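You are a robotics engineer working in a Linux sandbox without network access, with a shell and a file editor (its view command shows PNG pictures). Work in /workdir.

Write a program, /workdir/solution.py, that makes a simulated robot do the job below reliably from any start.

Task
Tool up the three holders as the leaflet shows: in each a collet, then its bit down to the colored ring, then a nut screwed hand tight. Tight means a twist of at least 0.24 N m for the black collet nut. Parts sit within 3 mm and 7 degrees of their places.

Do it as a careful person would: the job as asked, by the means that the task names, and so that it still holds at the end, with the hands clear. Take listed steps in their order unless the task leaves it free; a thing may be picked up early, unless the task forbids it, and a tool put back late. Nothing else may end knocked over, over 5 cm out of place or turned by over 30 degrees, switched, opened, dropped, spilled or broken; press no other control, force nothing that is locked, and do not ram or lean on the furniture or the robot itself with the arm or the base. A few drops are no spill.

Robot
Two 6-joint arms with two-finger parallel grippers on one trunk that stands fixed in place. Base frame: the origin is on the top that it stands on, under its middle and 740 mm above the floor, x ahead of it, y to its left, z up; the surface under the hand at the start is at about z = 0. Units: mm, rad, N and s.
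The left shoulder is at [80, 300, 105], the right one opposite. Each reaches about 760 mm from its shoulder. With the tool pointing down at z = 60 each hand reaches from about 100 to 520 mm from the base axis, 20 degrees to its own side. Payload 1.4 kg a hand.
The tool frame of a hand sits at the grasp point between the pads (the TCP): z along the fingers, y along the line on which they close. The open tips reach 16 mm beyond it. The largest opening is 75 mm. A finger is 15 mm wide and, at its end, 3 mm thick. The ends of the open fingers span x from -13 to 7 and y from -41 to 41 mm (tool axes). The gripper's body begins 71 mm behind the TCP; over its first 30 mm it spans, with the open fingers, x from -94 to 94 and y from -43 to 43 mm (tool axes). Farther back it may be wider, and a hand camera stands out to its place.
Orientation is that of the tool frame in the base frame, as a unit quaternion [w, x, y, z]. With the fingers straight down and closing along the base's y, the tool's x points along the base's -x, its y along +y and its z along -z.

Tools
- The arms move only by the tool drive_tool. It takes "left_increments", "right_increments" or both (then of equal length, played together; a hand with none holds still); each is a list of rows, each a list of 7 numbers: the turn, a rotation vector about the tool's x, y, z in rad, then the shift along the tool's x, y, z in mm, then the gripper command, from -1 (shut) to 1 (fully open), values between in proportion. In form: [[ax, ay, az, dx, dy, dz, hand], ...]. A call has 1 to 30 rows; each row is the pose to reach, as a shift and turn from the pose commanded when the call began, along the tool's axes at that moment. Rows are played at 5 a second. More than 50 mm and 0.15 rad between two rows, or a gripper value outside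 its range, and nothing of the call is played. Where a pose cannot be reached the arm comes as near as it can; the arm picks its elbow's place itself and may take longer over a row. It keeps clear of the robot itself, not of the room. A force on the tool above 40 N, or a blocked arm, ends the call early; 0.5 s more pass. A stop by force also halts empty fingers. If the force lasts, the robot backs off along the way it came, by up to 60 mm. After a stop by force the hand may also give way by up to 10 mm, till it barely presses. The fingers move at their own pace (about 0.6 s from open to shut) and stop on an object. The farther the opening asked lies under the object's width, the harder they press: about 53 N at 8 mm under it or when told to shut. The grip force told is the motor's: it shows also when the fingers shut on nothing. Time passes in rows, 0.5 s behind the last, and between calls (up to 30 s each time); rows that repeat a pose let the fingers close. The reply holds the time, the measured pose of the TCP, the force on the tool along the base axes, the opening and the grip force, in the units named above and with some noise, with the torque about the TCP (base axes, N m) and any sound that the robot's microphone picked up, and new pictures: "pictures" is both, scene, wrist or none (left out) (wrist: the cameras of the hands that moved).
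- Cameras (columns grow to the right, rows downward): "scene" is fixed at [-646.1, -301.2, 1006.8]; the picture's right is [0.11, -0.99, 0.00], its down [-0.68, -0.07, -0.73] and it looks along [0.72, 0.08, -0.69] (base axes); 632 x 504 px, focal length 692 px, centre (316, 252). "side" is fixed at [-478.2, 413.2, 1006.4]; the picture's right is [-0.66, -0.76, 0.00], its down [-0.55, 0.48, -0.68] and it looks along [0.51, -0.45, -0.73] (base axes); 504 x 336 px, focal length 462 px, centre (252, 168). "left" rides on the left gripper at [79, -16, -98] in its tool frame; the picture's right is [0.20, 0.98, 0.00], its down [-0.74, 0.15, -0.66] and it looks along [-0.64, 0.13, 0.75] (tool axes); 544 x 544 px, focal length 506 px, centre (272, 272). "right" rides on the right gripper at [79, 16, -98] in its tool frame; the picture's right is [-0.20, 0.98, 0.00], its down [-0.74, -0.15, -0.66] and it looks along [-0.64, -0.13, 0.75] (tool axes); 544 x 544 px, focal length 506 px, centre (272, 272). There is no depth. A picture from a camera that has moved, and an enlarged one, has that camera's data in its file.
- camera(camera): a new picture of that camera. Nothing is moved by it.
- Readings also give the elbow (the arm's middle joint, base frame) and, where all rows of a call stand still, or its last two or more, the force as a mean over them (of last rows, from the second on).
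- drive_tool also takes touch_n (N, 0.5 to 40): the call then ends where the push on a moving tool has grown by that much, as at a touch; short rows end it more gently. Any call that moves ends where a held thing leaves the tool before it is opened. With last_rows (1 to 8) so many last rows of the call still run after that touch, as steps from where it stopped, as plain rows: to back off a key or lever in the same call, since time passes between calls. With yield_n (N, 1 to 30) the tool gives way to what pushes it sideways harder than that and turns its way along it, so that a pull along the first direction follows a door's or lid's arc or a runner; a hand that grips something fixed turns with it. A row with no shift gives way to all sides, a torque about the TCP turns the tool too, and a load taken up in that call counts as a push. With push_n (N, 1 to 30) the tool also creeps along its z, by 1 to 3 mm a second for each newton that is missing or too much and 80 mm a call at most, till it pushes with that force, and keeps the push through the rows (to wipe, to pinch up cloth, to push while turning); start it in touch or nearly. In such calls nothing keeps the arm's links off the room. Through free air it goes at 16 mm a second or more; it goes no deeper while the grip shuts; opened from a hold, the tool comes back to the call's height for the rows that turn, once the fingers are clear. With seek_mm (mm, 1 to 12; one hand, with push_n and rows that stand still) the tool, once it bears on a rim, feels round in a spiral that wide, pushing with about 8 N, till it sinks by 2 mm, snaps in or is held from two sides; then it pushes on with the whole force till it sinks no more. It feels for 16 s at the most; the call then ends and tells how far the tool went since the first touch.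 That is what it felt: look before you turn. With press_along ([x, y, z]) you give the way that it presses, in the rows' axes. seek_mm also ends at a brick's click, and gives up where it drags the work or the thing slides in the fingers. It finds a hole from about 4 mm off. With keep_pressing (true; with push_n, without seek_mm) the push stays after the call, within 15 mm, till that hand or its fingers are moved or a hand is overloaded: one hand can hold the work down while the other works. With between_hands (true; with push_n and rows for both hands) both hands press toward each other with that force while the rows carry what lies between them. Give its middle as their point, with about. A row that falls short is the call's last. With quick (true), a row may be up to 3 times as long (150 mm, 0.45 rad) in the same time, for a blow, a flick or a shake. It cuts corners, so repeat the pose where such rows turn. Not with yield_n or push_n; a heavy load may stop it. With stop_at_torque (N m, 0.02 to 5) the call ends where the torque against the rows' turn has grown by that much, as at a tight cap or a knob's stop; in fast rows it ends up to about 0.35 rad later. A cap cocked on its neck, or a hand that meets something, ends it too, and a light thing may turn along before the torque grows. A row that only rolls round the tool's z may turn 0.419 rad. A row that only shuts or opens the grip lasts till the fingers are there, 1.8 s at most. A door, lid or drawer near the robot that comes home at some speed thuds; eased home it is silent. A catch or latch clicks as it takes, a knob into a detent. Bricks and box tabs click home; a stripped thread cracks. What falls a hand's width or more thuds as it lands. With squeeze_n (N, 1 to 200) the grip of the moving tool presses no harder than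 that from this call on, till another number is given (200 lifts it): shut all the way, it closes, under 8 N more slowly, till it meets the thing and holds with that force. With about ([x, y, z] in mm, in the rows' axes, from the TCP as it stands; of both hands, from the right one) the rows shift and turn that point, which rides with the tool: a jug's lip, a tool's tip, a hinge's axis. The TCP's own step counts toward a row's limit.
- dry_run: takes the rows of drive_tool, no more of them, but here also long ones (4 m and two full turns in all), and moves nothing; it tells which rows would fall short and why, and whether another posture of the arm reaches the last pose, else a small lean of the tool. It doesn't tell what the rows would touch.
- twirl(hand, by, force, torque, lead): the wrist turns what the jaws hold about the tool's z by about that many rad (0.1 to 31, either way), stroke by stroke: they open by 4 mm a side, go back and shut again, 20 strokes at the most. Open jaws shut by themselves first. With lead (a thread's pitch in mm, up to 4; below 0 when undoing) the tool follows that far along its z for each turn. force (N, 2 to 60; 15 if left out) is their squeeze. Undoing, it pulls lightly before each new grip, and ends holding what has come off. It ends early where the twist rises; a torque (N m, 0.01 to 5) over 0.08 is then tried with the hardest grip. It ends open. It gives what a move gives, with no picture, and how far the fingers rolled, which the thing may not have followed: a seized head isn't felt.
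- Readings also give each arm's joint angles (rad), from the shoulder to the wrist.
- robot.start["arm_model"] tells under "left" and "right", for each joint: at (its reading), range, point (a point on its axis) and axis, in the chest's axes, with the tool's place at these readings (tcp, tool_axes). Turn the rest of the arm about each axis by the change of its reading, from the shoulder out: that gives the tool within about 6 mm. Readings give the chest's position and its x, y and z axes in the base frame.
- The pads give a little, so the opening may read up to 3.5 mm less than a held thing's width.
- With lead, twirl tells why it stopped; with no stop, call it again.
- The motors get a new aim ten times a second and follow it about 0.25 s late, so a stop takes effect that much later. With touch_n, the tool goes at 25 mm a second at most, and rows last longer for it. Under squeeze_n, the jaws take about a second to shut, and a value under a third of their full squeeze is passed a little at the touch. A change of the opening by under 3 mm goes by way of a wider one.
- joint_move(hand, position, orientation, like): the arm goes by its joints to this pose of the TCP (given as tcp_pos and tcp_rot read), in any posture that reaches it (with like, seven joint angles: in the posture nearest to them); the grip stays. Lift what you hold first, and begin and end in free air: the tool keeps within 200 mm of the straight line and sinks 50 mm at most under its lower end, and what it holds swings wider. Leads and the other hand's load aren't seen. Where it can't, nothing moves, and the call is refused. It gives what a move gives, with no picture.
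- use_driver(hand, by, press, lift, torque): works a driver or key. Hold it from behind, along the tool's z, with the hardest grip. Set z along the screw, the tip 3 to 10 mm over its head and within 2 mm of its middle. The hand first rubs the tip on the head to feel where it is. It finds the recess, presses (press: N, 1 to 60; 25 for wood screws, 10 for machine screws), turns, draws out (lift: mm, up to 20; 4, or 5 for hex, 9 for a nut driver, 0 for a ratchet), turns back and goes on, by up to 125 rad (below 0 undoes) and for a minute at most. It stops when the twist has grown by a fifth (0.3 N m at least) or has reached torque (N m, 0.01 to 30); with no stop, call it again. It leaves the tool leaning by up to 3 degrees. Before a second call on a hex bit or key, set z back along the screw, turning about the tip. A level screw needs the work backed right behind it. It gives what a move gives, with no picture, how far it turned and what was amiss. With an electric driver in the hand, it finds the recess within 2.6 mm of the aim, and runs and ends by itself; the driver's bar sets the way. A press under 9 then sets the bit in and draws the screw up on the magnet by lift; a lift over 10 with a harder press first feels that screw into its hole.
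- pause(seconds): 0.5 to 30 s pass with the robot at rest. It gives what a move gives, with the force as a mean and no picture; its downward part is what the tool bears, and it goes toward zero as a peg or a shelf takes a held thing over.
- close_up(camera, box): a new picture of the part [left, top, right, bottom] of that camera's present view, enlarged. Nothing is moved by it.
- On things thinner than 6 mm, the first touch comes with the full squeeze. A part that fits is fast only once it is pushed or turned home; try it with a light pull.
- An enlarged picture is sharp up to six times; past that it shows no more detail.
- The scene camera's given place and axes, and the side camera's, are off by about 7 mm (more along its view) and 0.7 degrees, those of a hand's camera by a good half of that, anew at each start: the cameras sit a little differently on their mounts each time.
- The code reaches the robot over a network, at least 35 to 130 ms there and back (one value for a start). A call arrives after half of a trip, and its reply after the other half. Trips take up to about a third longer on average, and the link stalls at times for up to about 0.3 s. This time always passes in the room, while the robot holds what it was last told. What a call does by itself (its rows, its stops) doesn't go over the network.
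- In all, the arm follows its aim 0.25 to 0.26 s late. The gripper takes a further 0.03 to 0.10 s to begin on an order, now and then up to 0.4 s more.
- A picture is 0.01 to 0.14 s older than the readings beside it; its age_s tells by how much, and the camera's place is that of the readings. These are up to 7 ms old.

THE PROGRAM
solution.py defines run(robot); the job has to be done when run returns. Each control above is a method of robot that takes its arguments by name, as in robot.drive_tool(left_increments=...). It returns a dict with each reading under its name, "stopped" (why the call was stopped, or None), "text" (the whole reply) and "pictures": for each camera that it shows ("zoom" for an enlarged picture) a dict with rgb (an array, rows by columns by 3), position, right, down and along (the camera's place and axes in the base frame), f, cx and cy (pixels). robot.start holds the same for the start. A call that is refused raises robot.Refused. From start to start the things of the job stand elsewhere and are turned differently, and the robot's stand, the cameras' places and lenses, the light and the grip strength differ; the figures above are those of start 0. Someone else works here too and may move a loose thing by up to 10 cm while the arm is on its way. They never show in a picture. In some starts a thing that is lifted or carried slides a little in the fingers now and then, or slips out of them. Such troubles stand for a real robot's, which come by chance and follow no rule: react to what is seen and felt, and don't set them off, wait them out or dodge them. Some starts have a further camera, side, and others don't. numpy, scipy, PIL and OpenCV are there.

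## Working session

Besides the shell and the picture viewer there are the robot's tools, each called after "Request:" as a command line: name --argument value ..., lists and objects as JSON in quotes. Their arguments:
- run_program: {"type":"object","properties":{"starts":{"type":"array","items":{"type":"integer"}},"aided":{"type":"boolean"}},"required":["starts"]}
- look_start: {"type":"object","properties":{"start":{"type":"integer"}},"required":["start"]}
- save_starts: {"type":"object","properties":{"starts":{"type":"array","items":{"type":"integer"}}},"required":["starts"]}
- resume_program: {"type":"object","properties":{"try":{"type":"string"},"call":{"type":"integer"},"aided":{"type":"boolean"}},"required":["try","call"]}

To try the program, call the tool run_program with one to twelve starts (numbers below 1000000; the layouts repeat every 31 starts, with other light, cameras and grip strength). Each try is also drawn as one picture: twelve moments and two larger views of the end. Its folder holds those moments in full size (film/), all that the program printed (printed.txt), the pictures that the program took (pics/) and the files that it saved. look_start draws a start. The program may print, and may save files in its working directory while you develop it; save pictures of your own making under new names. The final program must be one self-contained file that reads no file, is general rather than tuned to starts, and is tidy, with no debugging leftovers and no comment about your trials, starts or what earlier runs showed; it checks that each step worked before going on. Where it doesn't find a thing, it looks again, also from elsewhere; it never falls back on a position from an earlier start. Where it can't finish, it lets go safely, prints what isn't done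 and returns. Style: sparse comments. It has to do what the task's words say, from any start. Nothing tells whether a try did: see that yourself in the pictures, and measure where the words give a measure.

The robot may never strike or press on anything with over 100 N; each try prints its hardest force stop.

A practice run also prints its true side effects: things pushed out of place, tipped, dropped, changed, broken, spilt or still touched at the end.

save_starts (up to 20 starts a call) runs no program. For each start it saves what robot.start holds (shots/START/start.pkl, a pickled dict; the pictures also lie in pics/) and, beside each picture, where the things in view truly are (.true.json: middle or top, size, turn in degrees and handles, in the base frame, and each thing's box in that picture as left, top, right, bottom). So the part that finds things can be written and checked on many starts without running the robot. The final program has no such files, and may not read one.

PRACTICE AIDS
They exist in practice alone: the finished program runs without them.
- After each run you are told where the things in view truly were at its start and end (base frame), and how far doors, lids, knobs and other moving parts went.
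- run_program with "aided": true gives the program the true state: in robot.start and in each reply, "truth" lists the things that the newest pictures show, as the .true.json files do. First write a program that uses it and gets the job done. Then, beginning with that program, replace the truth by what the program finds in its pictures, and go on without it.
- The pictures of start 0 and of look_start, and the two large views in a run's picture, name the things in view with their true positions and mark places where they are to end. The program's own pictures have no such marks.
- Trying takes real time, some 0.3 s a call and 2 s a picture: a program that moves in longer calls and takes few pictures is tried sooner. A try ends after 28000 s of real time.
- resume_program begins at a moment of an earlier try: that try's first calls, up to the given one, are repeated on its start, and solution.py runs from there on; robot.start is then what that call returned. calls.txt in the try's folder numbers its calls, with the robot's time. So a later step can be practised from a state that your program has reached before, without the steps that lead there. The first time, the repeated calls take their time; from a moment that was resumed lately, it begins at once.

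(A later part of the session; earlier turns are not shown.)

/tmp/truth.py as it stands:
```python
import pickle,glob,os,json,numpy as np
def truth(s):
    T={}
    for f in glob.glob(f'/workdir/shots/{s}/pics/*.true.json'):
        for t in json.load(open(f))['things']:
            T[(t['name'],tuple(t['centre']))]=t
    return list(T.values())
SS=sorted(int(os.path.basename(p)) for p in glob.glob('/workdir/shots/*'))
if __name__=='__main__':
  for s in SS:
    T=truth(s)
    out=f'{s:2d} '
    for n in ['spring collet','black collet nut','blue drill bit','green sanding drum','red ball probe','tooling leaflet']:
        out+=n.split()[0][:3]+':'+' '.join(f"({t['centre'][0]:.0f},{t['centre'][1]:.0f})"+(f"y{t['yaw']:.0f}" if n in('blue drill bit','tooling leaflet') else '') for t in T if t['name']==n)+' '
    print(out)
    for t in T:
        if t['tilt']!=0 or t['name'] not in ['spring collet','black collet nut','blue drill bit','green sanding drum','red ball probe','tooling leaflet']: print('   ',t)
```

```bash
cd /workdir; cat > dev/k.py <<'E'
import math
import pickle
import time
import numpy as np
import cv2
from scipy.spatial.transform import Rotation as Rot
np.set_printoptions(precision=3,suppress=True,linewidth=170)
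LO=np.array([-2.583,-1.536,0.035,-1.536,0.035,-2.059]);HI=np.array([3.019,2.059,3.054,1.536,3.107,2.059])
def rx(a):
    c,s=math.cos(a),math.sin(a);return np.array([[1,0,0],[0,c,-s],[0,s,c]])
def ry(a):
    c,s=math.cos(a),math.sin(a);return np.array([[c,0,s],[0,1,0],[-s,0,c]])
def rz(a):
    c,s=math.cos(a),math.sin(a);return np.array([[c,-s,0],[s,c,0],[0,0,1]])
SG={'right':1,'left':-1}
def fk(h,q,frames=False):
    s=SG[h]
    R=rz(s*q[0]);p=np.array([60,-300.*s,105]);F=[(p,R)]
    p=p+R@[20,0,0];R=R@ry(q[1]);F.append((p,R))
    p=p+R@[0,0,264];R=R@ry(q[2]-math.pi/2);F.append((p,R))
    p=p+R@[245,0,60];R=R@ry(q[3]);F.append((p,R))
    p=p+R@[73.95,0,0];R=R@rz(-s*(q[4]-math.pi/2));F.append((p,R))
    R=R@rx(s*q[5]);F.append((p,R))
    p=p+R@[166.33,0,-44];R=R@ry(math.pi/2)
    return (p,R,F) if frames else (p,R)
def ik(h,p,R):
    s=SG[h]
    w=p-44*R[:,0]-166.33*R[:,2]-[60,-300.*s,105]
    a=math.atan2(w[1],w[0]);r=math.hypot(w[0],w[1])
    B=rz(-a)@R;z=B[:,2]
    th=math.atan2(-z[2],z[0]);b=math.asin(max(-1,min(1,z[1])))
    u=r-73.95*math.cos(th)-20;v=w[2]+73.95*math.sin(th)
    L2=math.hypot(245,60);d=math.hypot(u,v)
    c=(d*d-264**2-L2**2)/(2*264*L2)
    if abs(c)>1: return None
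    e=math.acos(c)
    q2=math.atan2(u,v)-math.atan2(L2*math.sin(e),264+L2*math.cos(e))
    q3=e+math.atan2(60,245)
    q4=th-(q2+q3-math.pi/2)
    C=(ry(th)@rz(b)).T@B@ry(-math.pi/2)
    return np.array([s*a,q2,q3,q4,math.pi/2-s*b,s*math.atan2(C[2,1],C[1,1])])
def ok(q,m=0.03): return q is not None and np.all(q>LO+m) and np.all(q<HI-m)
def ori(yaw,tilt=0.): return rz(yaw)@ry(math.pi-tilt)
def q2R(q): return Rot.from_quat([q[1],q[2],q[3],q[0]]).as_matrix()
def R2q(R):
    x,y,z,w=Rot.from_matrix(R).as_quat();return [float(w),float(x),float(y),float(z)]
def rv(R): return Rot.from_matrix(R).as_rotvec()
def ev(v): return Rot.from_rotvec(v).as_matrix()
def joints(r,h): return np.array(r[h+'_joint angles'])[[0,1,3,4,5,6]]
E
cat > /tmp/t.py <<'E'
import sys; sys.path[:0]=['/workdir/dev','/tmp']
from k import *
from truth import *
for s in [0,1,6,26]:
    d=pickle.load(open(f'/workdir/shots/{s}/start.pkl','rb'))
    for h in ['left','right']:
        q=joints(d,h);p,R=fk(h,q);print(p-d[h+'_tcp_pos'],rv(R.T@q2R(d[h+'_tcp_rot'])),ik(h,p,R)-q)
for z in [12,25,60,80,100,130,160]:
    out=[]
    for t in [0,10,20,30,40,45,50,60,70]:
        rs=[r for r in range(60,800,2) if ok(ik('right',np.array([60+r,-300,z]),ori(0,math.radians(t))))]
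        out.append(f'{t}:{min(rs)}-{max(rs)}' if rs else f'{t}:-')
    print(z,*out)
for s in SS:
    T=truth(s);f=lambda n,y:[int(math.hypot(t['centre'][0]-60,t['centre'][1]-y)) for t in T if n in t['name']]
    print(s,'nut',f('nut',-300),'col',f('spring',-300),f('spring',300),'red',f('red',-300))
E
python3 /tmp/t.py
```

```text
[-0.103  0.475 -0.005] [0.002 0.001 0.   ] [-0.  0.  0. -0.  0. -0.]
[-0.165 -0.271 -0.031] [-0.  0. -0.] [-0. -0.  0.  0.  0. -0.]
[-0.072  0.098 -0.304] [ 0.    -0.    -0.001] [ 0. -0.  0. -0.  0.  0.]
[ 0.325 -0.005 -0.033] [ 0.001 -0.001 -0.   ] [ 0. -0.  0. -0.  0.  0.]
[-0.009  0.045  0.011] [-0.001 -0.     0.001] [-0. -0.  0.  0.  0. -0.]
[ 0.328 -0.054  0.289] [ 0.001  0.001 -0.001] [ 0. -0.  0. -0.  0.  0.]
[ 0.383 -0.258  0.278] [-0.001  0.003 -0.001] [ 0. -0.  0.  0.  0.  0.]
[ 0.221 -0.501  0.148] [-0.002 -0.001  0.   ] [ 0.  0.  0. -0.  0.  0.]
12 0:60-466 10:60-510 20:60-554 30:62-598 40:108-642 45:132-662 50:154-682 60:272-718 70:320-746
25 0:60-460 10:60-506 20:60-550 30:60-594 40:102-638 45:126-660 50:148-680 60:256-716 70:314-744
60 0:60-440 10:60-494 20:60-538 30:60-582 40:80-628 45:106-650 50:132-670 60:176-708 70:280-740
80 0:60-424 10:60-482 20:60-528 30:60-574 40:74-620 45:92-644 50:118-664 60:168-704 70:208-736
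100 0:60-406 10:60-470 20:60-520 30:60-566 40:74-612 45:88-636 50:104-658 60:156-698 70:200-732
130 0:82-368 10:66-444 20:60-502 30:60-550 40:74-598 45:88-622 50:100-644 60:134-688 70:184-724
160 0:144-304 10:100-410 20:78-480 30:62-532 40:74-582 45:88-606 50:100-630 60:124-676 70:162-714
0 nut [477, 352, 114] col [265, 139, 342] [335, 462, 360] red [448]
1 nut [591, 367, 496] col [225, 403, 445] [392, 538, 431] red [380]
3 nut [232, 478, 553] col [160, 420, 456] [536, 481, 367] red [400]
5 nut [395, 549, 556] col [161, 125] [442, 568] red [382]
6 nut [478, 242, 515] col [336, 297, 410] [264, 487, 453] red [466]
7 nut [320, 572, 412] col [303, 545, 481] [305, 711, 442] red [428]
8 nut [275, 742, 575] col [499, 540, 555] [318, 644, 225] red [428]
9 nut [224, 564, 547] col [444, 285, 204] [175, 526, 507] red [445]
10 nut [466, 323, 379] col [372, 231, 439] [228, 507, 337] red [424]
11 nut [279, 567, 512] col [450, 268, 414] [204, 426, 353] red [400]
12 nut [403, 545, 723] col [369, 602, 480] [231, 226, 249] red [408]
13 nut [461, 340, 528] col [449, 224, 183] [386, 541, 553] red [424]
14 nut [326, 574, 596] col [263, 217, 469] [372, 572, 377] red [466]
15 nut [350, 315, 463] col [410, 505, 445] [229, 406, 483] red [428]
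16 nut [612, 501, 682] col [273, 544, 509] [414, 349, 233] red [408]
17 nut [360, 326, 458] col [452, 485, 397] [332, 193, 582] red [382]
18 nut [688, 290, 435] col [477, 235, 478] [450, 555, 509] red [445]
19 nut [624, 504, 445] col [425, 430, 411] [180, 297, 558] red [424]
20 nut [506, 505, 314] col [295, 197, 422] [510, 548, 191] red [466]
21 nut [408, 504, 547] col [251, 280, 568] [407, 356, 209] red [466]
22 nut [365, 407, 521] col [346, 428, 424] [403, 331, 177] red [355]
23 nut [376, 540, 210] col [549, 225, 269] [232, 413, 395] red [466]
24 nut [538, 498, 521] col [266, 254, 366] [572, 460, 451] red [428]
25 nut [504, 364, 608] col [384, 215, 468] [384, 499, 132] red [424]
26 nut [450, 550, 487] col [359, 404, 342] [404, 521, 455] red [355]
27 nut [601, 714, 370] col [548, 371, 276] [214, 275, 654] red [428]
28 nut [431, 583, 596] col [188, 379, 527] [637, 231, 243] red [400]
29 nut [643, 313, 428] col [350, 142, 209] [391, 499, 470] red [382]
30 nut [189, 394, 450] col [290, 122, 326] [357, 530, 399] red [382]
33 nut [242, 515, 498] col [493, 511, 266] [567, 482, 554] red [445]
35 nut [363, 502, 399] col [428, 274, 188] [183, 434, 432] red [466]
```

Request:
save_starts --starts '[31,32,36,64,66,67]'

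```text
shots/31: start.pkl, pics/000_scene.true.json, pics/000_right.true.json, pics/000_left.true.json, pics/000_side.true.json
shots/32: start.pkl, pics/000_scene.true.json, pics/000_right.true.json, pics/000_left.true.json, pics/000_side.true.json
shots/36: start.pkl, pics/000_scene.true.json, pics/000_right.true.json, pics/000_left.true.json, pics/000_side.true.json
shots/64: start.pkl, pics/000_scene.true.json, pics/000_right.true.json, pics/000_left.true.json, pics/000_side.true.json
shots/66: start.pkl, pics/000_scene.true.json, pics/000_right.true.json, pics/000_left.true.json, pics/000_side.true.json
shots/67: start.pkl, pics/000_scene.true.json, pics/000_right.true.json, pics/000_left.true.json, pics/000_side.true.json
```

```bash
cd /workdir; python3 /tmp/truth.py | grep -E "^( 0|31| 1|32| 5|36|67|33|64|35|66) |tilt"; python3 - <<'E'
from PIL import Image
W=Image.new('RGB',(632*3,504*2))
for i,s in enumerate([31,32,36,64,66,67]): W.paste(Image.open(f'/workdir/shots/{s}/pics/000_scene.png'),(632*(i%3),504*(i//3)))
W.save('/workdir/v/a.png')
E
```

```text
 0 spr:(81,-35) (37,-162) (243,-11) bla:(532,-375) (408,-356) (153,-234) blu:(85,113)y-45 gre:(120,78) red:(49,148) too:(400,85)y-29 
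 1 spr:(130,-86) (414,-106) (380,10) bla:(622,-486) (422,-361) (482,-562) blu:(262,7)y-45 gre:(297,-28) red:(226,42) too:(629,-22)y-42 
 5 spr:(91,-141) (178,-256) bla:(455,-316) (607,-252) (575,-512) blu: gre: red:(120,78) too:(270,-11)y-141 
    {'name': 'tooling leaflet', 'centre': [270.0, -11.0, 180.0], 'size': [420.0, 193.0, 265.0], 'yaw': -141.0, 'tilt': 18, 'foot_top_z': [0.0, 359.0], 'box': [0, 0, 278, 289]}
    {'name': 'spring collet', 'centre': [370.0, -31.0, 16.0], 'size': [21.0, 20.0, 31.0], 'yaw': 28.0, 'tilt': 1, 'foot_top_z': [0.0, 32.0]}
    {'name': 'spring collet', 'centre': [204.0, -148.0, 16.0], 'size': [21.0, 20.0, 31.0], 'yaw': 69.0, 'tilt': 1, 'foot_top_z': [0.0, 31.0]}
31 spr:(81,-35) (37,-162) (243,-11) bla:(532,-375) (408,-356) (153,-234) blu:(85,113)y-45 gre:(120,78) red:(49,148) too:(400,85)y-29 
32 spr:(130,-86) (414,-106) (380,10) bla:(622,-486) (422,-361) (482,-562) blu:(262,7)y-45 gre:(297,-28) red:(226,42) too:(629,-22)y-42 
33 spr:(494,-66) (456,24) (306,-197) bla:(299,-260) (553,-151) (550,-392) blu:(262,78)y-45 gre:(297,42) red:(226,113) too:(653,36)y-49 
35 spr:(114,125) (242,-94) (132,-126) bla:(423,-287) (555,-216) (433,-443) blu:(226,113)y-45 gre:(262,78) red:(191,148) too:(546,67)y-38 
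36 spr:(91,-141) (178,-256) bla:(455,-316) (607,-252) (575,-512) blu: gre:(190,8) red:(120,78) too:(270,-11)y-141 
    {'name': 'green sanding drum', 'centre': [190.0, 8.0, 33.0], 'size': [12.0, 12.0, 62.0], 'yaw': -38.0, 'tilt': 1, 'foot_top_z': [2.0, 64.0]}
    {'name': 'tooling leaflet', 'centre': [270.0, -11.0, 180.0], 'size': [420.0, 193.0, 265.0], 'yaw': -141.0, 'tilt': 18, 'foot_top_z': [0.0, 359.0], 'box': [0, 0, 252, 266]}
64 spr:(494,-66) (456,24) (306,-197) bla:(299,-260) (553,-151) (550,-392) blu:(262,78)y-45 gre:(297,42) red:(226,113) too:(650,39)y-49 
66 spr:(114,125) (242,-94) (132,-126) bla:(423,-287) (555,-216) (433,-443) blu:(226,113)y-45 gre:(262,78) red: too:(546,67)y-38 
67 spr:(91,-141) (178,-256) (268,38) bla:(455,-316) (607,-252) (575,-512) blu:(155,42)y-43 gre:(190,8) red:(120,78) too:(270,-11)y-141 
    {'name': 'green sanding drum', 'centre': [190.0, 8.0, 33.0], 'size': [12.0, 12.0, 62.0], 'yaw': -38.0, 'tilt': 1, 'foot_top_z': [2.0, 64.0]}
    {'name': 'tooling leaflet', 'centre': [270.0, -11.0, 180.0], 'size': [420.0, 193.0, 265.0], 'yaw': -141.0, 'tilt': 18, 'foot_top_z': [0.0, 359.0], 'box': [0, 0, 275, 293]}
```

View /workdir/v/a.png

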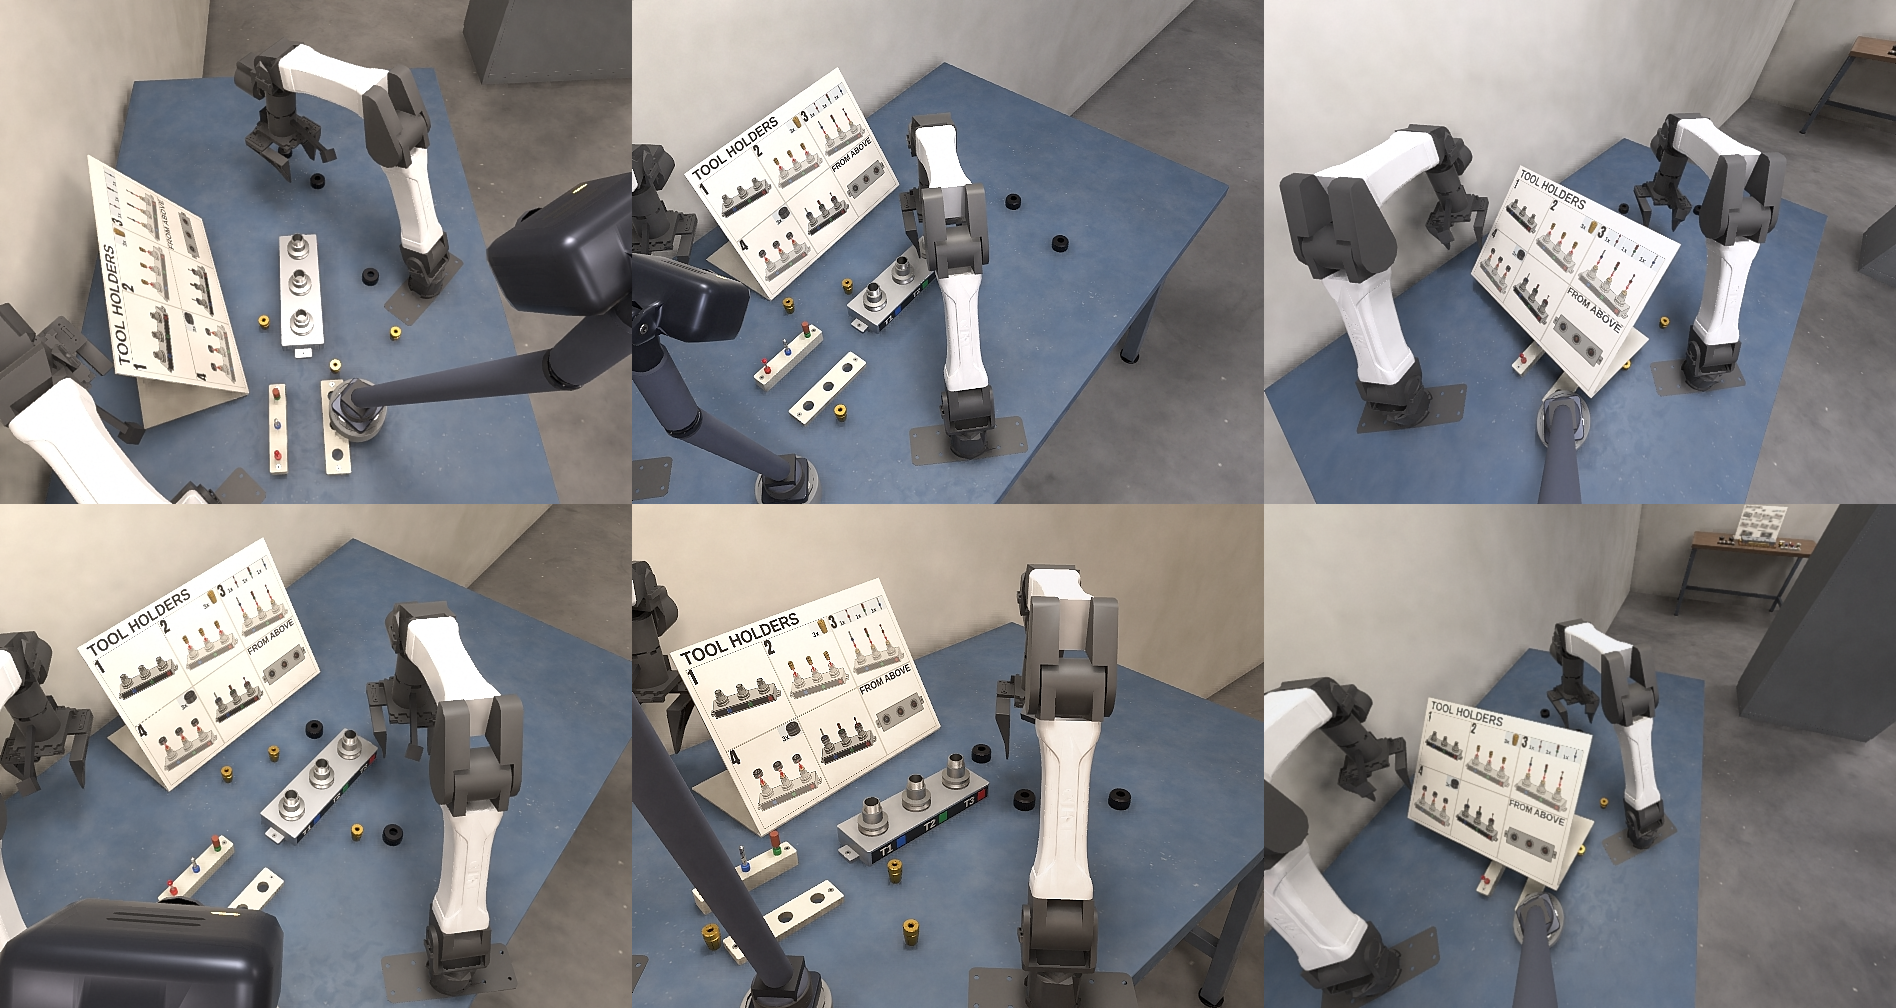

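```bash
cd /workdir; cat > dev/e0.py <<'E'

LOG=[]
class Arm:
    def __init__(s,robot,h):
        s.r=robot;s.h=h;s.last=robot.start;s.g=1.
        s.p=np.array(s.last[h+'_tcp_pos'],float);s.R=q2R(s.last[h+'_tcp_rot'])
    def rec(s,r,tag=''):
        if s.h+'_tcp_pos' in r: s.last=r
        LOG.append(dict(tag=tag,cp=s.p.copy(),cR=s.R.copy(),r=r));return r
    def meas(s): return np.array(s.last[s.h+'_tcp_pos']),q2R(s.last[s.h+'_tcp_rot'])
    def show(s,tag):
        p,R=s.meas();h=s.h
        print(tag,'t',s.last['time'],'err',p-s.p,np.degrees(rv(R@s.R.T)),'dq',(joints(s.last,h)-ik(h,s.p,s.R)) if ik(h,s.p,s.R) is not None else None,'F',s.last[h+'_force'],s.last[h+'_moment'],'gap',s.last[h+'_finger_gap'],s.last[h+'_finger_force'],s.last['stopped'])
    def jm(s,p,R):
        r=s.r.joint_move(hand=s.h,position=[float(x) for x in p],orientation=R2q(R));s.p=np.array(p,float);s.R=R
        s.rec(r);s.show('jm');return r
    def play(s,poses,tag='',**kw):
        rows=[[*map(float,rv(s.R.T@R)),*map(float,s.R.T@(p-s.p)),float(g)] for p,R,g in poses]
        r=s.r.drive_tool(**{s.h+'_increments':rows},**kw);s.p,s.R,s.g=np.array(poses[-1][0],float),poses[-1][1],poses[-1][2]
        s.rec(r,tag);s.show(tag);return r
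    def go(s,p,R,g=None,step=30,hold=2,tag='go',**kw):
        g=s.g if g is None else g;p=np.array(p,float)
        w=rv(s.R.T@R);n=max(1,math.ceil(max(np.linalg.norm(p-s.p)/step,np.linalg.norm(w)/0.12)))
        P=[(s.p+(p-s.p)*i/n,s.R@ev(w*i/n),g) for i in range(1,n+1)]+[(p,R,g)]*hold
        while len(P)>30:
            s.play(P[:28]);P=P[28:]
        return s.play(P,tag,**kw)
    def zoom(s,box,cam=None,tag='zoom'):
        return s.rec(s.r.close_up(camera=cam or s.h,box=[int(b) for b in box]),tag)
    def pic(s,cam=None,tag='pic'):
        return s.rec(s.r.camera(camera=cam or s.h),tag)
def proj(P,X):
    d=np.array(X,float)-P['position'];z=d@P['along']
    return np.array([P['cx']+P['f']*(d@P['right'])/z,P['cy']+P['f']*(d@P['down'])/z])
def polar(a,r,z): return np.array([60+r*math.cos(a),-300+r*math.sin(a),z])
def save(): pickle.dump(LOG,open('log.pkl','wb'))
E
cat > dev/x1.py <<'E'

def run(robot):
    A=Arm(robot,'right');A.rec(robot.start,'start');d=math.radians
    r=A.zoom([0,50,270,320],'scene');print(r['text']);print(r.keys(),{k:(v.shape if k=='rgb' else v) for k,v in r['pictures']['zoom'].items()})
    A.zoom([160,60,265,165],'scene');A.zoom([130,150,260,260],'scene')
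    A.zoom([200,215,350,350],'scene');A.zoom([60,310,180,430],'scene')
    A.zoom([130,40,270,160],'side')
    r=A.jm(polar(d(10),300,200),ori(d(10),d(15)));print(r['text'])
    r=A.go(polar(d(25),380,180),ori(d(25),d(15)),pictures='both');print(r['text'])
    A.go(polar(d(35),380,150),ori(d(35),d(10)),pictures='both')
    A.go(polar(d(50),330,140),ori(d(50),d(0)),pictures='both')
    A.go(polar(d(60),360,130),ori(d(60),d(0)),pictures='both')
    A.go(polar(d(30),380,200),ori(d(45),d(25)),pictures='both')
    A.go(polar(d(0),330,130),ori(d(0),d(0)),pictures='both')
    print(robot.dry_run(right_increments=[[0,0,0,0,0,-200,1]])['text'])
    save()
E
cat dev/k.py dev/e0.py dev/x1.py > solution.py
```

```text
(no output)
```

Request:
run_program --starts '[1]' --aided true

```text
start 1: the program ran to its end; ended at 13 s after 14 calls; force stops 0; side effects: none; picture: runs/005_start1/film.png
truly, at the start (base frame, mm): spring collet middle [130.0, -86.0, 16.0], turned -122.0 degrees; spring collet middle [414.0, -106.0, 16.0], turned 51.0 degrees; spring collet middle [380.0, 10.0, 16.0], turned 4.0 degrees; blue drill bit middle [262.0, 7.0, 36.0], turned -45.0 degrees; green sanding drum middle [297.0, -28.0, 33.0], turned -45.0 degrees; red ball probe middle [226.0, 42.0, 34.0], turned -45.0 degrees; black collet nut middle [622.0, -486.0, 11.0], turned -136.0 degrees; black collet nut middle [422.0, -361.0, 11.0], turned -4.0 degrees; black collet nut middle [482.0, -562.0, 11.0], turned -95.0 degrees; tooling leaflet middle [629.0, -22.0, 133.0], turned -42.0 degrees
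truly, at the end (base frame, mm): spring collet middle [130.0, -86.0, 16.0], turned -122.0 degrees; spring collet middle [414.0, -106.0, 16.0], turned 51.0 degrees; spring collet middle [380.0, 10.0, 16.0], turned 4.0 degrees; blue drill bit middle [262.0, 7.0, 36.0], turned -45.0 degrees; green sanding drum middle [297.0, -28.0, 33.0], turned -45.0 degrees; red ball probe middle [226.0, 42.0, 34.0], turned -45.0 degrees; black collet nut middle [622.0, -486.0, 11.0], turned -136.0 degrees; black collet nut middle [422.0, -361.0, 11.0], turned -4.0 degrees; black collet nut middle [482.0, -562.0, 11.0], turned -95.0 degrees; tooling leaflet middle [629.0, -22.0, 133.0], turned -42.0 degrees
4.9
left_finger_force: 0.0
left_joint angles: [0.202, 0.431, 0.0, 1.299, 1.414, 1.55, 0.195]
left_elbow: [187.0, 274.0, 345.0]
right_tcp_pos: [352.8, -243.5, 209.2]
right_tcp_rot: [0.135, -0.08, 0.987, 0.024]
right_force: [1.6, 0.3, 3.6]
right_moment: [0.11, 0.09, -0.01]
right_finger_gap: 74.9
right_finger_force: 0.0
right_joint angles: [0.176, 0.068, 0.0, 1.403, 1.396, 1.548, 0.016]
right_elbow: [97.0, -293.0, 368.1]
chest position: [0.1, 0.1, 105.1]
chest axes: [[1.0, 0.0, 0.0], [0.0, 1.0, 0.0], [0.0, 0.0, 1.0]]
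go t 3.3 err [-1.297 -2.295  1.2  ] [ 0.966  0.164 -0.645] dq [-0.012 -0.015  0.016 -0.006 -0.016  0.005] F [-7.6, -4.0, -5.2] [0.06, -0.02, -0.04] gap 74.9 0.0 None
time: 3.3
left_tcp_pos: [388.7, 219.9, 125.6]
left_tcp_rot: [-0.003, 0.004, 1.0, -0.01]
left_force: [-0.6, 1.4, 0.7]
left_mean force: [0.08, -0.46, -0.07]
left_moment: [0.01, -0.03, 0.01]
left_finger_gap: 74.9
left_finger_force: 0.0
left_joint angles: [0.202, 0.431, 0.0, 1.299, 1.414, 1.55, 0.195]
left_elbow: [187.0, 274.0, 345.0]
right_tcp_pos: [403.1, -141.7, 181.2]
right_tcp_rot: [0.128, -0.208, 0.969, 0.036]
right_force: [-7.6, -4.0, -5.2]
right_mean force: [-6.03, -2.95, -4.48]
right_moment: [0.06, -0.02, -0.04]
right_finger_gap: 74.9
right_finger_force: 0.0
right_joint angles: [0.424, 0.37, 0.0, 1.145, 1.36, 1.555, 0.005]
right_elbow: [165.1, -252.1, 351.1]
right joints allow a turn about the tool's z of: [2.094, -2.094]
chest position: [0.1, 0.1, 105.1]
chest axes: [[1.0, 0.0, 0.0], [0.0, 1.0, 0.0], [0.0, 0.0, 1.0]]
go t 4.9 err [-0.078  2.241  5.7  ] [ 1.386 -0.496 -0.567] dq [-0.002 -0.013 -0.004 -0.004 -0.014  0.009] F [-0.5, -1.5, -0.3] [0.05, 0.04, -0.04] gap 74.9 0.0 None
go t 6.7 err [ 4.68   8.205 -6.5  ] [ 0.679  0.443 -0.458] dq [-0.002  0.034 -0.022 -0.015 -0.014  0.005] F [4.7, 5.8, 1.8] [0.12, -0.03, -0.04] gap 74.9 0.0 None
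go t 8.3 err [-1.1    0.831  2.2  ] [ 1.42   0.291 -0.667] dq [-0.003 -0.017  0.014 -0.017 -0.016  0.009] F [-2.8, -5.1, -1.4] [0.07, 0.0, -0.05] gap 74.9 0.1 None
go t 10.7 err [ -0.59  -3.8  -11.9 ] [-2.045  1.907 -1.099] dq [-0.     0.025  0.007  0.013  0.023  0.011] F [3.7, 2.7, 1.8] [-0.08, 0.03, -0.08] gap 74.9 0.1 None
go t 13.2 err [1.6 2.4 0.8] [ 1.26  -1.146  0.917] dq [-0.002 -0.014  0.013 -0.02  -0.023 -0.017] F [-5.7, 1.0, -2.6] [0.08, -0.09, 0.08] gap 74.9 0.1 None
right hand would fall short: row 1 (row 1: joint 4 at its end (1 is at the shoulder); short by 172.0 mm and 0.0 rad; no clear posture reaches the last pose from here)
```

```bash
cd /workdir; ls -R runs/005_start1; cat runs/005_start1/calls.txt | cut -c1-200; head -c 2500 runs/005_start1/printed.txt; cat > dev/tile.py <<'E'
import sys,glob
from PIL import Image,ImageDraw
def tile(fs,out,n=3,size=None):
    ims=[Image.open(f).convert('RGB') for f in fs]
    if size: ims=[im.resize((int(im.width*size/max(im.size)),int(im.height*size/max(im.size))),Image.LANCZOS) for im in ims]
    w=max(i.width for i in ims);h=max(i.height for i in ims)
    W=Image.new('RGB',(w*min(n,len(ims)),h*((len(ims)+n-1)//n)))
    for i,(im,f) in enumerate(zip(ims,fs)):
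        ImageDraw.Draw(im).text((4,4),f.split('/')[-1][:-4],fill=(255,255,0));W.paste(im,(w*(i%n),h*(i//n)))
    W.save(out)
if __name__=='__main__':
    a=sys.argv;tile(a[4:],a[1],int(a[2]),int(a[3]) or None)
E
python3 dev/tile.py v/a.png 3 0 runs/005_start1/pics/*zoom*.png;  python3 dev/tile.py v/b.png 3 0 runs/005_start1/pics/0{0[1-9],1?}_right.png
```

```text
runs/005_start1:
calls.txt
film
film.png
log.pkl
pics
printed.txt
solution.py

runs/005_start1/film:
00_0s.png
01_3s.png
02_3s.png
03_5s.png
04_7s.png
05_7s.png
06_8s.png
07_8s.png
08_11s.png
09_13s.png
10_13s.png
11_13s.png

runs/005_start1/pics:
000_left.json
000_left.png
000_right.json
000_right.png
000_scene.json
000_scene.png
000_side.json
000_side.png
001_zoom.json
001_zoom.png
002_zoom.json
002_zoom.png
003_zoom.json
003_zoom.png
004_zoom.json
004_zoom.png
005_zoom.json
005_zoom.png
006_zoom.json
006_zoom.png
008_right.json
008_right.png
008_scene.json
008_scene.png
009_right.json
009_right.png
009_scene.json
009_scene.png
010_right.json
010_right.png
010_scene.json
010_scene.png
011_right.json
011_right.png
011_scene.json
011_scene.png
012_right.json
012_right.png
012_scene.json
012_scene.png
013_right.json
013_right.png
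013_scene.json
013_scene.png
1 0.1 s close_up
2 0.1 s close_up
3 0.2 s close_up
4 0.2 s close_up
5 0.3 s close_up
6 0.3 s close_up
7 1.4 s joint_move
8 3.3 s drive_tool
9 4.9 s drive_tool
10 6.7 s drive_tool
11 8.3 s drive_tool
12 10.7 s drive_tool
13 13.2 s drive_tool
14 13.3 s dry_run
1.87 times; it has an f, cx and cy of its own
dict_keys(['stopped', 'text', '1.87 times; it has an f, cx and cy of its own', 'truth', 'pictures']) {'position': array([-400.6, -134.5,  635.5]), 'right': array([-0.184, -0.983,  0.   ]), 'down': array([-0.547,  0.103, -0.831]), 'along': array([ 0.816, -0.153, -0.557]), 'f': 1234.9, 'cx': 589.9, 'cy': 377.1, 'age_s': 0.05, 'rgb': (504, 632, 3)}
jm t 1.4 err [-2.642  4.406  9.2  ] [ 1.575 -0.439 -0.537] dq [ 0.001 -0.006 -0.031  0.024 -0.023  0.016] F [1.6, 0.3, 3.6] [0.11, 0.09, -0.01] gap 74.9 0.0 None
time: 1.4
left_tcp_pos: [388.7, 219.9, 125.6]
left_tcp_rot: [-0.003, 0.004, 1.0, -0.01]
left_force: [0.8, 0.2, 0.7]
left_moment: [0.03, -0.03, 0.02]
left_finger_gap: 74.9
left_finger_force: 0.0
left_joint angles: [0.202, 0.431, 0.0, 1.299, 1.414, 1.55, 0.195]
left_elbow: [187.0, 274.0, 345.0]
right_tcp_pos: [352.8, -243.5, 209.2]
right_tcp_rot: [0.135, -0.08, 0.987, 0.024]
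right_force: [1.6, 0.3, 3.6]
right_moment: [0.11, 0.09, -0.01]
right_finger_gap: 74.9
right_finger_force: 0.0
right_joint angles: [0.176, 0.068, 0.0, 1.403, 1.396, 1.548, 0.016]
right_elbow: [97.0, -293.0, 368.1]
chest position: [0.1, 0.1, 105.1]
chest axes: [[1.0, 0.0, 0.0], [0.0, 1.0, 0.0], [0.0, 0.0, 1.0]]
go t 3.3 err [-1.297 -2.295  1.2  ] [ 0.966  0.164 -0.645] dq [-0.012 -0.015  0.016 -0.006 -0.016  0.005] F [-7.6, -4.0, -5.2] [0.06, -0.02, -0.04] gap 74.9 0.0 None
time: 3.3
left_tcp_pos: [388.7, 219.9, 125.6]
left_tcp_rot: [-0.003, 0.004, 1.0, -0.01]
left_force: [-0.6, 1.4, 0.7]
left_mean force: [0.08, -0.46, -0.07]
left_moment: [0.01, -0.03, 0.01]
left_finger_gap: 74.9
left_finger_force: 0.0
left_joint angles: [0.202, 0.431, 0.0, 1.299, 1.414, 1.55, 0.195]
left_elbow: [187.0, 274.0, 345.0]
right_tcp_pos: [403.1, -141.7, 181.2]
right_tcp_rot: [0.128, -0.208, 0.969, 0.036]
right_force: [-7.6, -4.0, -5.2]
right_mean force: [-6.03, -2.95, -4.48]
right_moment: [0.06, -0.02, -0.04]
right_finger_gap: 74.9
right_finger_force: 0.0
right_joint angles: [0.424, 0.37, 0.0, 1.145, 1.36, 1.555, 0.005]
right_elbow: [165.1, -252.1, 351.1]
right joints allow a turn about the tool's z of: [2.094, -2.094]
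chest position: [0.1, 0.1, 105.1]
chest axes: [[1.0, 0.0, 0.0], [0.0, 1.0, 0.0], [0.0, 0.0, 1.0]]
go t 4.9 err [-0.078  2.241  5.7  ] [ 1.386 -0.496 -0.567] dq [-0.002 -0.013 -0.004 -0.004 -0.014  0.009] F [-0.5, -1.5, -0.3] [0.05, 0.04, -0.04] gap 74.9 0.0 None
go t 6.7 err [ 4.68   8.205 -6.5  ] [ 0.679  0.443 -0.458] dq [-0.002  0.034 -0.022 -0.015 
```

View /workdir/v/a.png

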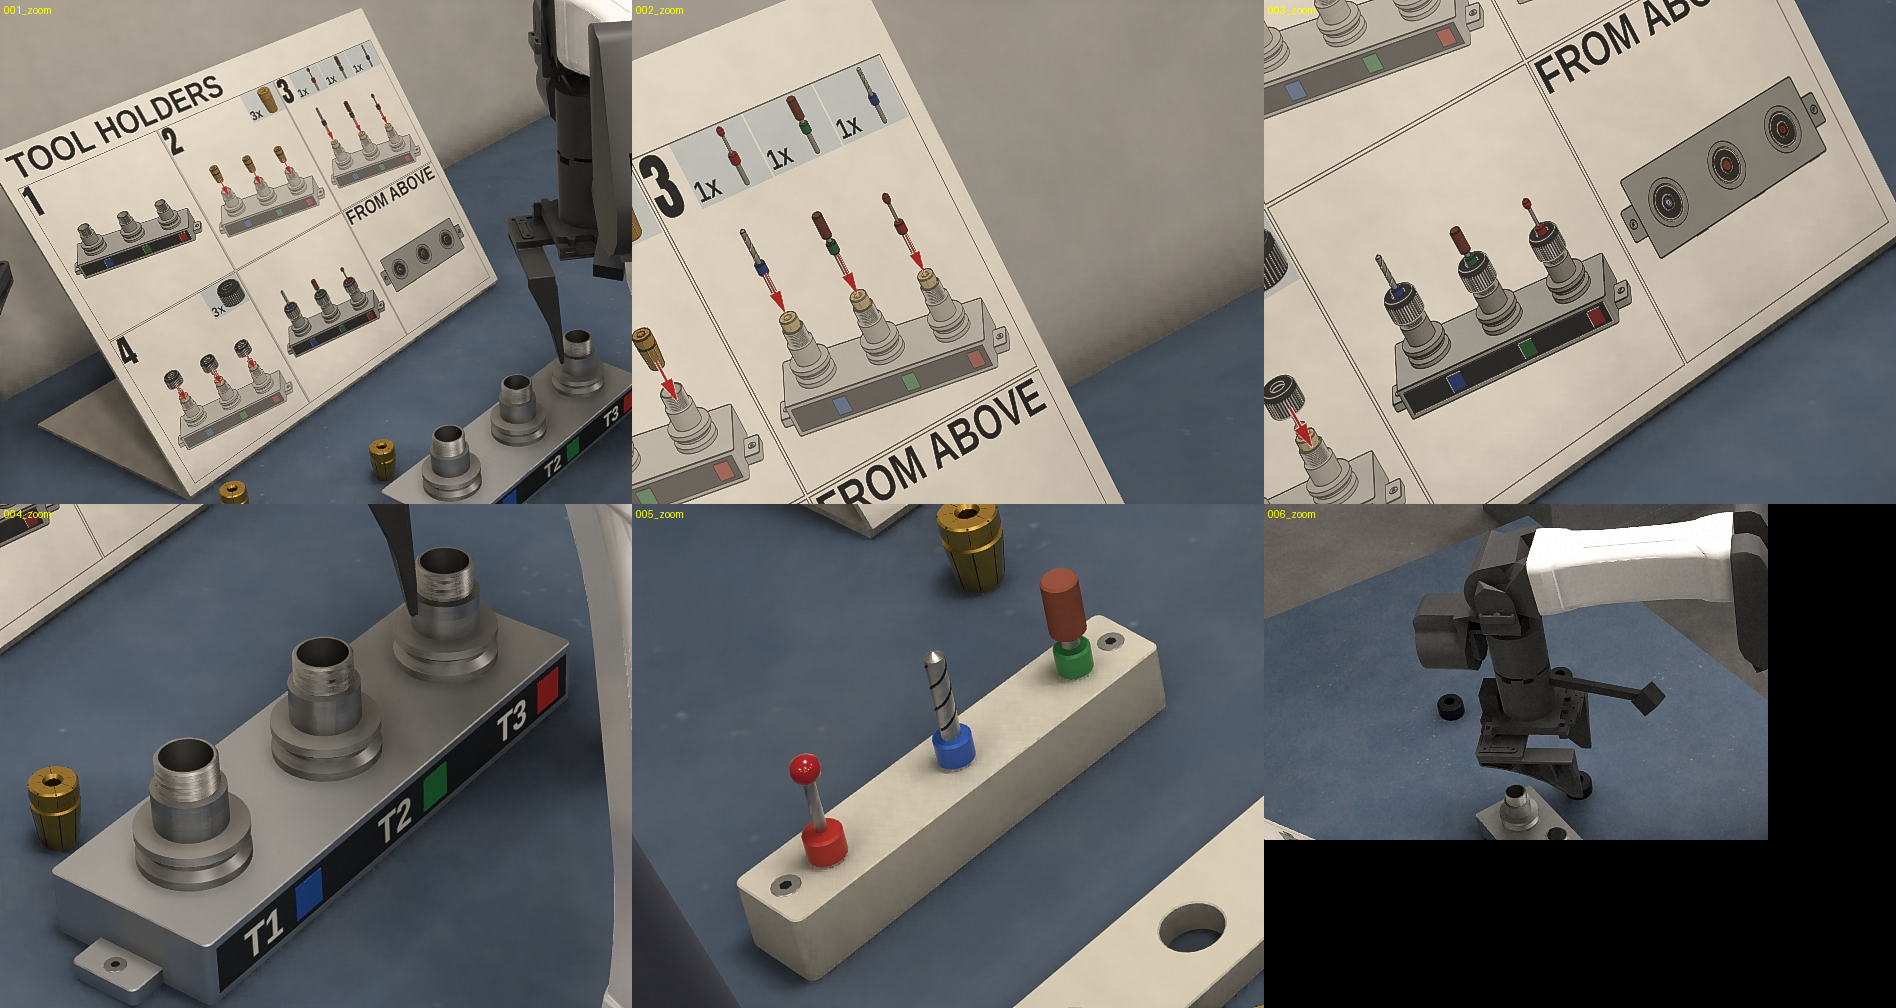

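View /workdir/v/b.png

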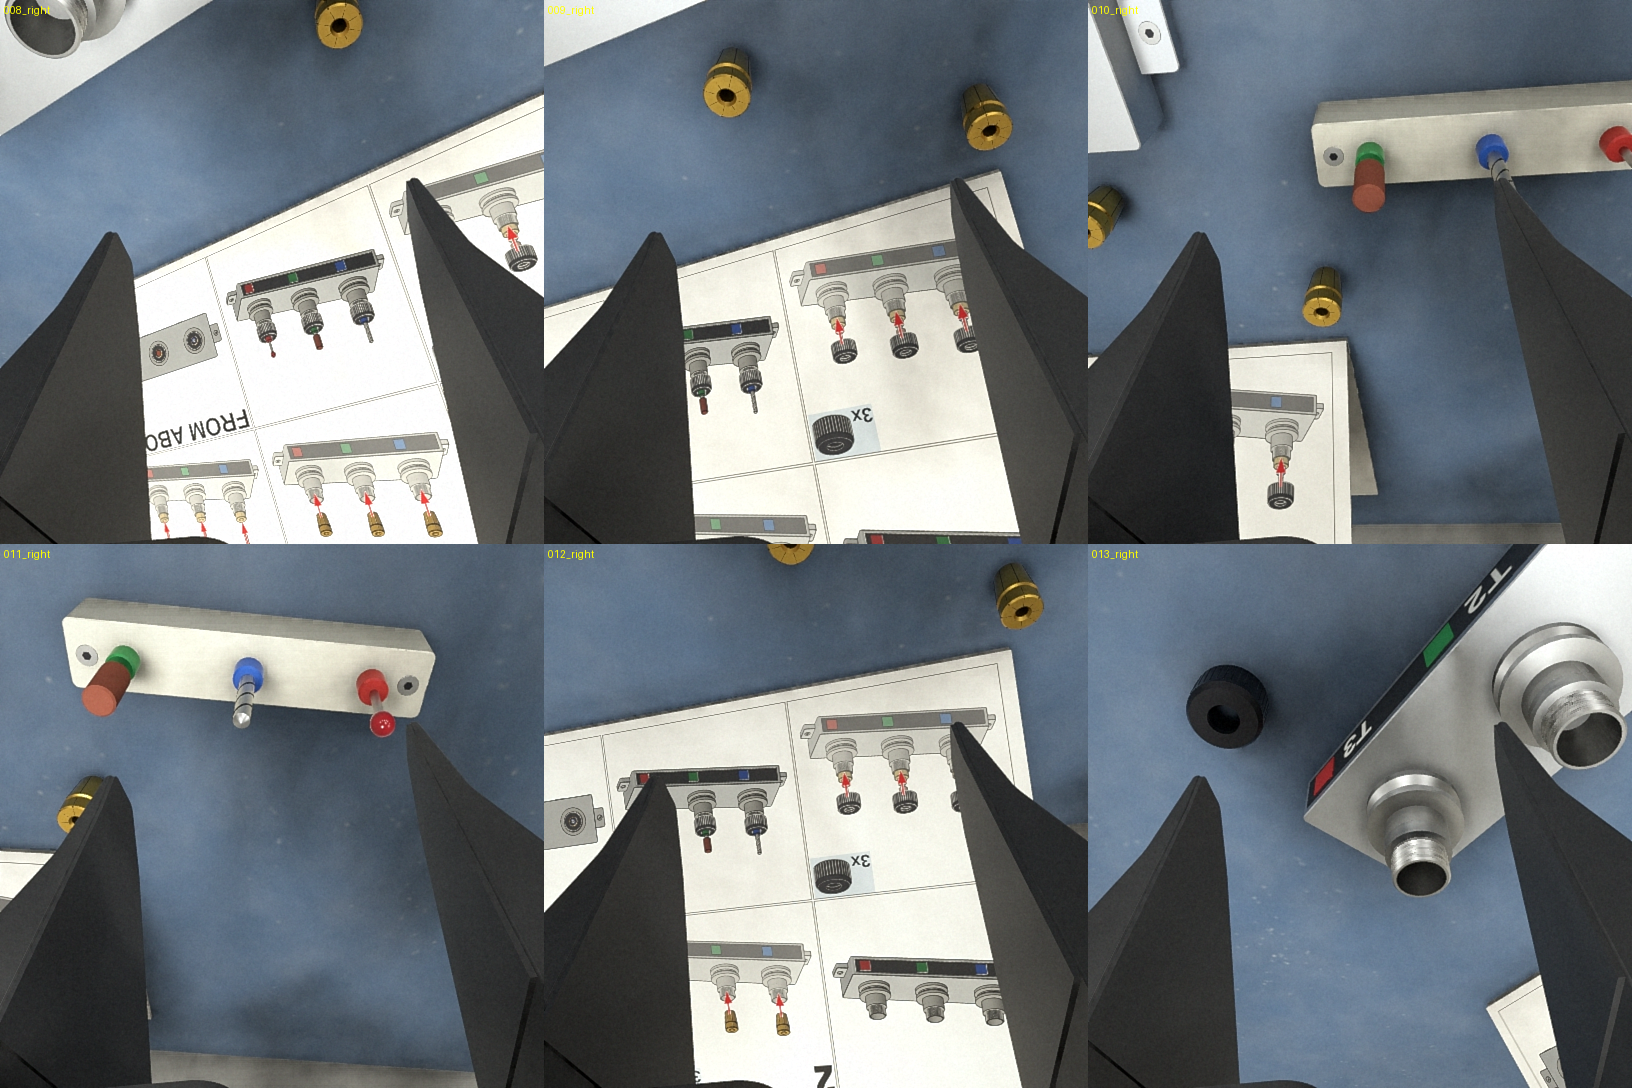

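```bash
cd /workdir; cat > dev/x2.py <<'E'

def run(robot):
    A=Arm(robot,'right');A.rec(robot.start,'start');d=math.radians
    A.show=lambda tag:None
    p,R=polar(d(-20),400,150),ori(d(-20),d(20))
    A.jm(p,R);q0=ik('right',p,R)
    def to(dq,n=1,tag=''):
        pp,RR=fk('right',q0+dq);A.play([(pp,RR,1)]*n,tag)
    sg=np.array([1,1,-1,1,1,1])
    for x in list(np.arange(0,0.05,0.003))+list(np.arange(0.05,-0.05,-0.003))+list(np.arange(-0.05,0.05,0.003)):
        to(sg*x,1,'ramp')
    for i in range(6): A.rec(robot.pause(seconds=1.0),'pause')
    for x in [0.02,-0.02,-0.06,-0.02,0.02,0.06,0.07,0.08,0.04,0,-0.04,-0.05,-0.06]:
        to(sg*x,1,'step');A.rec(robot.pause(seconds=1.0),'pause')
    for j in range(6):
        for x in list(np.arange(0,0.06,0.006))+list(np.arange(0.06,-0.06,-0.006))+list(np.arange(-0.06,0.001,0.006)):
            e=np.zeros(6);e[j]=x;to(e,1,f'j{j}')
    save()
E
cat dev/k.py dev/e0.py dev/x2.py > solution.py
```

```text
(no output)
```

Request:
run_program --starts '[1,8]'

```text
start 1: the program ran to its end; ended at 293 s after 364 calls; force stops 0; side effects: none; picture: runs/006_start1/film.png
truly, at the start (base frame, mm): spring collet middle [130.0, -86.0, 16.0], turned -122.0 degrees; spring collet middle [414.0, -106.0, 16.0], turned 51.0 degrees; spring collet middle [380.0, 10.0, 16.0], turned 4.0 degrees; blue drill bit middle [262.0, 7.0, 36.0], turned -45.0 degrees; green sanding drum middle [297.0, -28.0, 33.0], turned -45.0 degrees; red ball probe middle [226.0, 42.0, 34.0], turned -45.0 degrees; black collet nut middle [622.0, -486.0, 11.0], turned -136.0 degrees; black collet nut middle [422.0, -361.0, 11.0], turned -4.0 degrees; black collet nut middle [482.0, -562.0, 11.0], turned -95.0 degrees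; tooling leaflet middle [629.0, -22.0, 133.0], turned -42.0 degrees
truly, at the end (base frame, mm): spring collet middle [130.0, -86.0, 16.0], turned -122.0 degrees; spring collet middle [414.0, -106.0, 16.0], turned 51.0 degrees; spring collet middle [380.0, 10.0, 16.0], turned 4.0 degrees; blue drill bit middle [262.0, 7.0, 36.0], turned -45.0 degrees; green sanding drum middle [297.0, -28.0, 33.0], turned -45.0 degrees; red ball probe middle [226.0, 42.0, 34.0], turned -45.0 degrees; black collet nut middle [622.0, -486.0, 11.0], turned -136.0 degrees; black collet nut middle [422.0, -361.0, 11.0], turned -4.0 degrees; black collet nut middle [482.0, -562.0, 11.0], turned -95.0 degrees; tooling leaflet middle [629.0, -22.0, 133.0], turned -42.0 degrees

start 8: the program ran to its end; ended at 290 s after 364 calls; force stops 0; side effects: none; picture: runs/006_start8/film.png
truly, at the start (base frame, mm): spring collet middle [325.0, 123.0, 16.0], turned 78.0 degrees; spring collet middle [563.0, -103.0, 16.0], turned -84.0 degrees; spring collet middle [269.0, 215.0, 16.0], turned -154.0 degrees; blue drill bit middle [297.0, 42.0, 36.0], turned -45.0 degrees; green sanding drum middle [332.0, 7.0, 33.0], turned -45.0 degrees; red ball probe middle [262.0, 78.0, 34.0], turned -45.0 degrees; black collet nut middle [324.0, -221.0, 11.0], turned 44.0 degrees; black collet nut middle [762.0, -541.0, 11.0], turned 108.0 degrees; black collet nut middle [634.0, -260.0, 11.0], turned -31.0 degrees; tooling leaflet middle [626.0, 52.0, 133.0], turned -51.0 degrees
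truly, at the end (base frame, mm): spring collet middle [325.0, 123.0, 16.0], turned 78.0 degrees; spring collet middle [563.0, -103.0, 16.0], turned -84.0 degrees; spring collet middle [269.0, 215.0, 16.0], turned -154.0 degrees; blue drill bit middle [297.0, 42.0, 36.0], turned -45.0 degrees; green sanding drum middle [332.0, 7.0, 33.0], turned -45.0 degrees; red ball probe middle [262.0, 78.0, 34.0], turned -45.0 degrees; black collet nut middle [324.0, -221.0, 11.0], turned 44.0 degrees; black collet nut middle [762.0, -541.0, 11.0], turned 108.0 degrees; black collet nut middle [634.0, -260.0, 11.0], turned -31.0 degrees; tooling leaflet middle [626.0, 52.0, 133.0], turned -51.0 degrees
```

```bash
cd /workdir; python3 -c "import matplotlib; print(matplotlib.__version__)"; cat > dev/plot.py <<'E'
import numpy as np,cv2
COL=[(200,0,0),(0,130,0),(0,0,220),(180,120,0),(150,0,150),(0,140,140),(0,0,0)]
def plot(series,w=620,h=330,title='',dots=True,line=True,ylim=None):
    im=np.full((h,w,3),255,np.uint8)
    X=np.concatenate([np.asarray(s[0],float) for s in series]);Y=np.concatenate([np.asarray(s[1],float) for s in series])
    x0,x1,y0,y1=X.min(),X.max()+1e-9,Y.min(),Y.max()+1e-9
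    if ylim: y0,y1=ylim
    f=lambda x,y:(int(55+(x-x0)/(x1-x0)*(w-65)),int(h-22-(y-y0)/(y1-y0)*(h-42)))
    for t in np.linspace(0,1,7):
        y=y0+t*(y1-y0);cv2.line(im,f(x0,y),f(x1,y),(225,225,225));cv2.putText(im,f'{y:.3g}',(2,f(x0,y)[1]+4),0,0.38,(0,0,0))
        x=x0+t*(x1-x0);cv2.line(im,f(x,y0),f(x,y1),(225,225,225));cv2.putText(im,f'{x:.3g}',(f(x,y0)[0]-15,h-6),0,0.38,(0,0,0))
    for k,s in enumerate(series):
        P=[f(x,y) for x,y in zip(s[0],s[1])]
        if line: cv2.polylines(im,[np.array(P)],False,COL[k%7],1,cv2.LINE_AA)
        if dots:
            for p in P: cv2.circle(im,p,2,COL[k%7],-1)
    cv2.putText(im,title,(60,14),0,0.45,(0,0,0));return im
def grid(ims,n,out):
    h=max(i.shape[0] for i in ims);w=max(i.shape[1] for i in ims)
    W=np.zeros((h*((len(ims)+n-1)//n),w*min(n,len(ims)),3),np.uint8)
    for i,im in enumerate(ims): W[h*(i//n):h*(i//n)+im.shape[0],w*(i%n):w*(i%n)+im.shape[1]]=im
    cv2.imwrite(out,W[...,::-1])
E
cat > /tmp/t.py <<'E'
import sys; sys.path[:0]=['/workdir/dev']
from k import *
from plot import *
ims=[]
for s in [1,8]:
  L=pickle.load(open(f'/workdir/runs/006_start{s}/log.pkl','rb'))[2:]
  C=np.array([ik('right',l['cp'],l['cR']) for l in L]);Q=np.array([joints(l['r'],'right') for l in L]);q0=C[0]
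  for j in range(6):
    ims.append(plot([(range(len(L)),C[:,j]-q0[j]),(range(len(L)),Q[:,j]-q0[j])],w=940,h=250,title=f'{s} j{j+1}',dots=False))
grid([ims[i+6*k] for i in range(6) for k in range(2)],2,'/workdir/v/a.png')
E
python3 /tmp/t.py
```

```text
Traceback (most recent call last):
  File "<string>", line 1, in <module>
    import matplotlib; print(matplotlib.__version__)
    ^^^^^^^^^^^^^^^^^
ModuleNotFoundError: No module named 'matplotlib'
```

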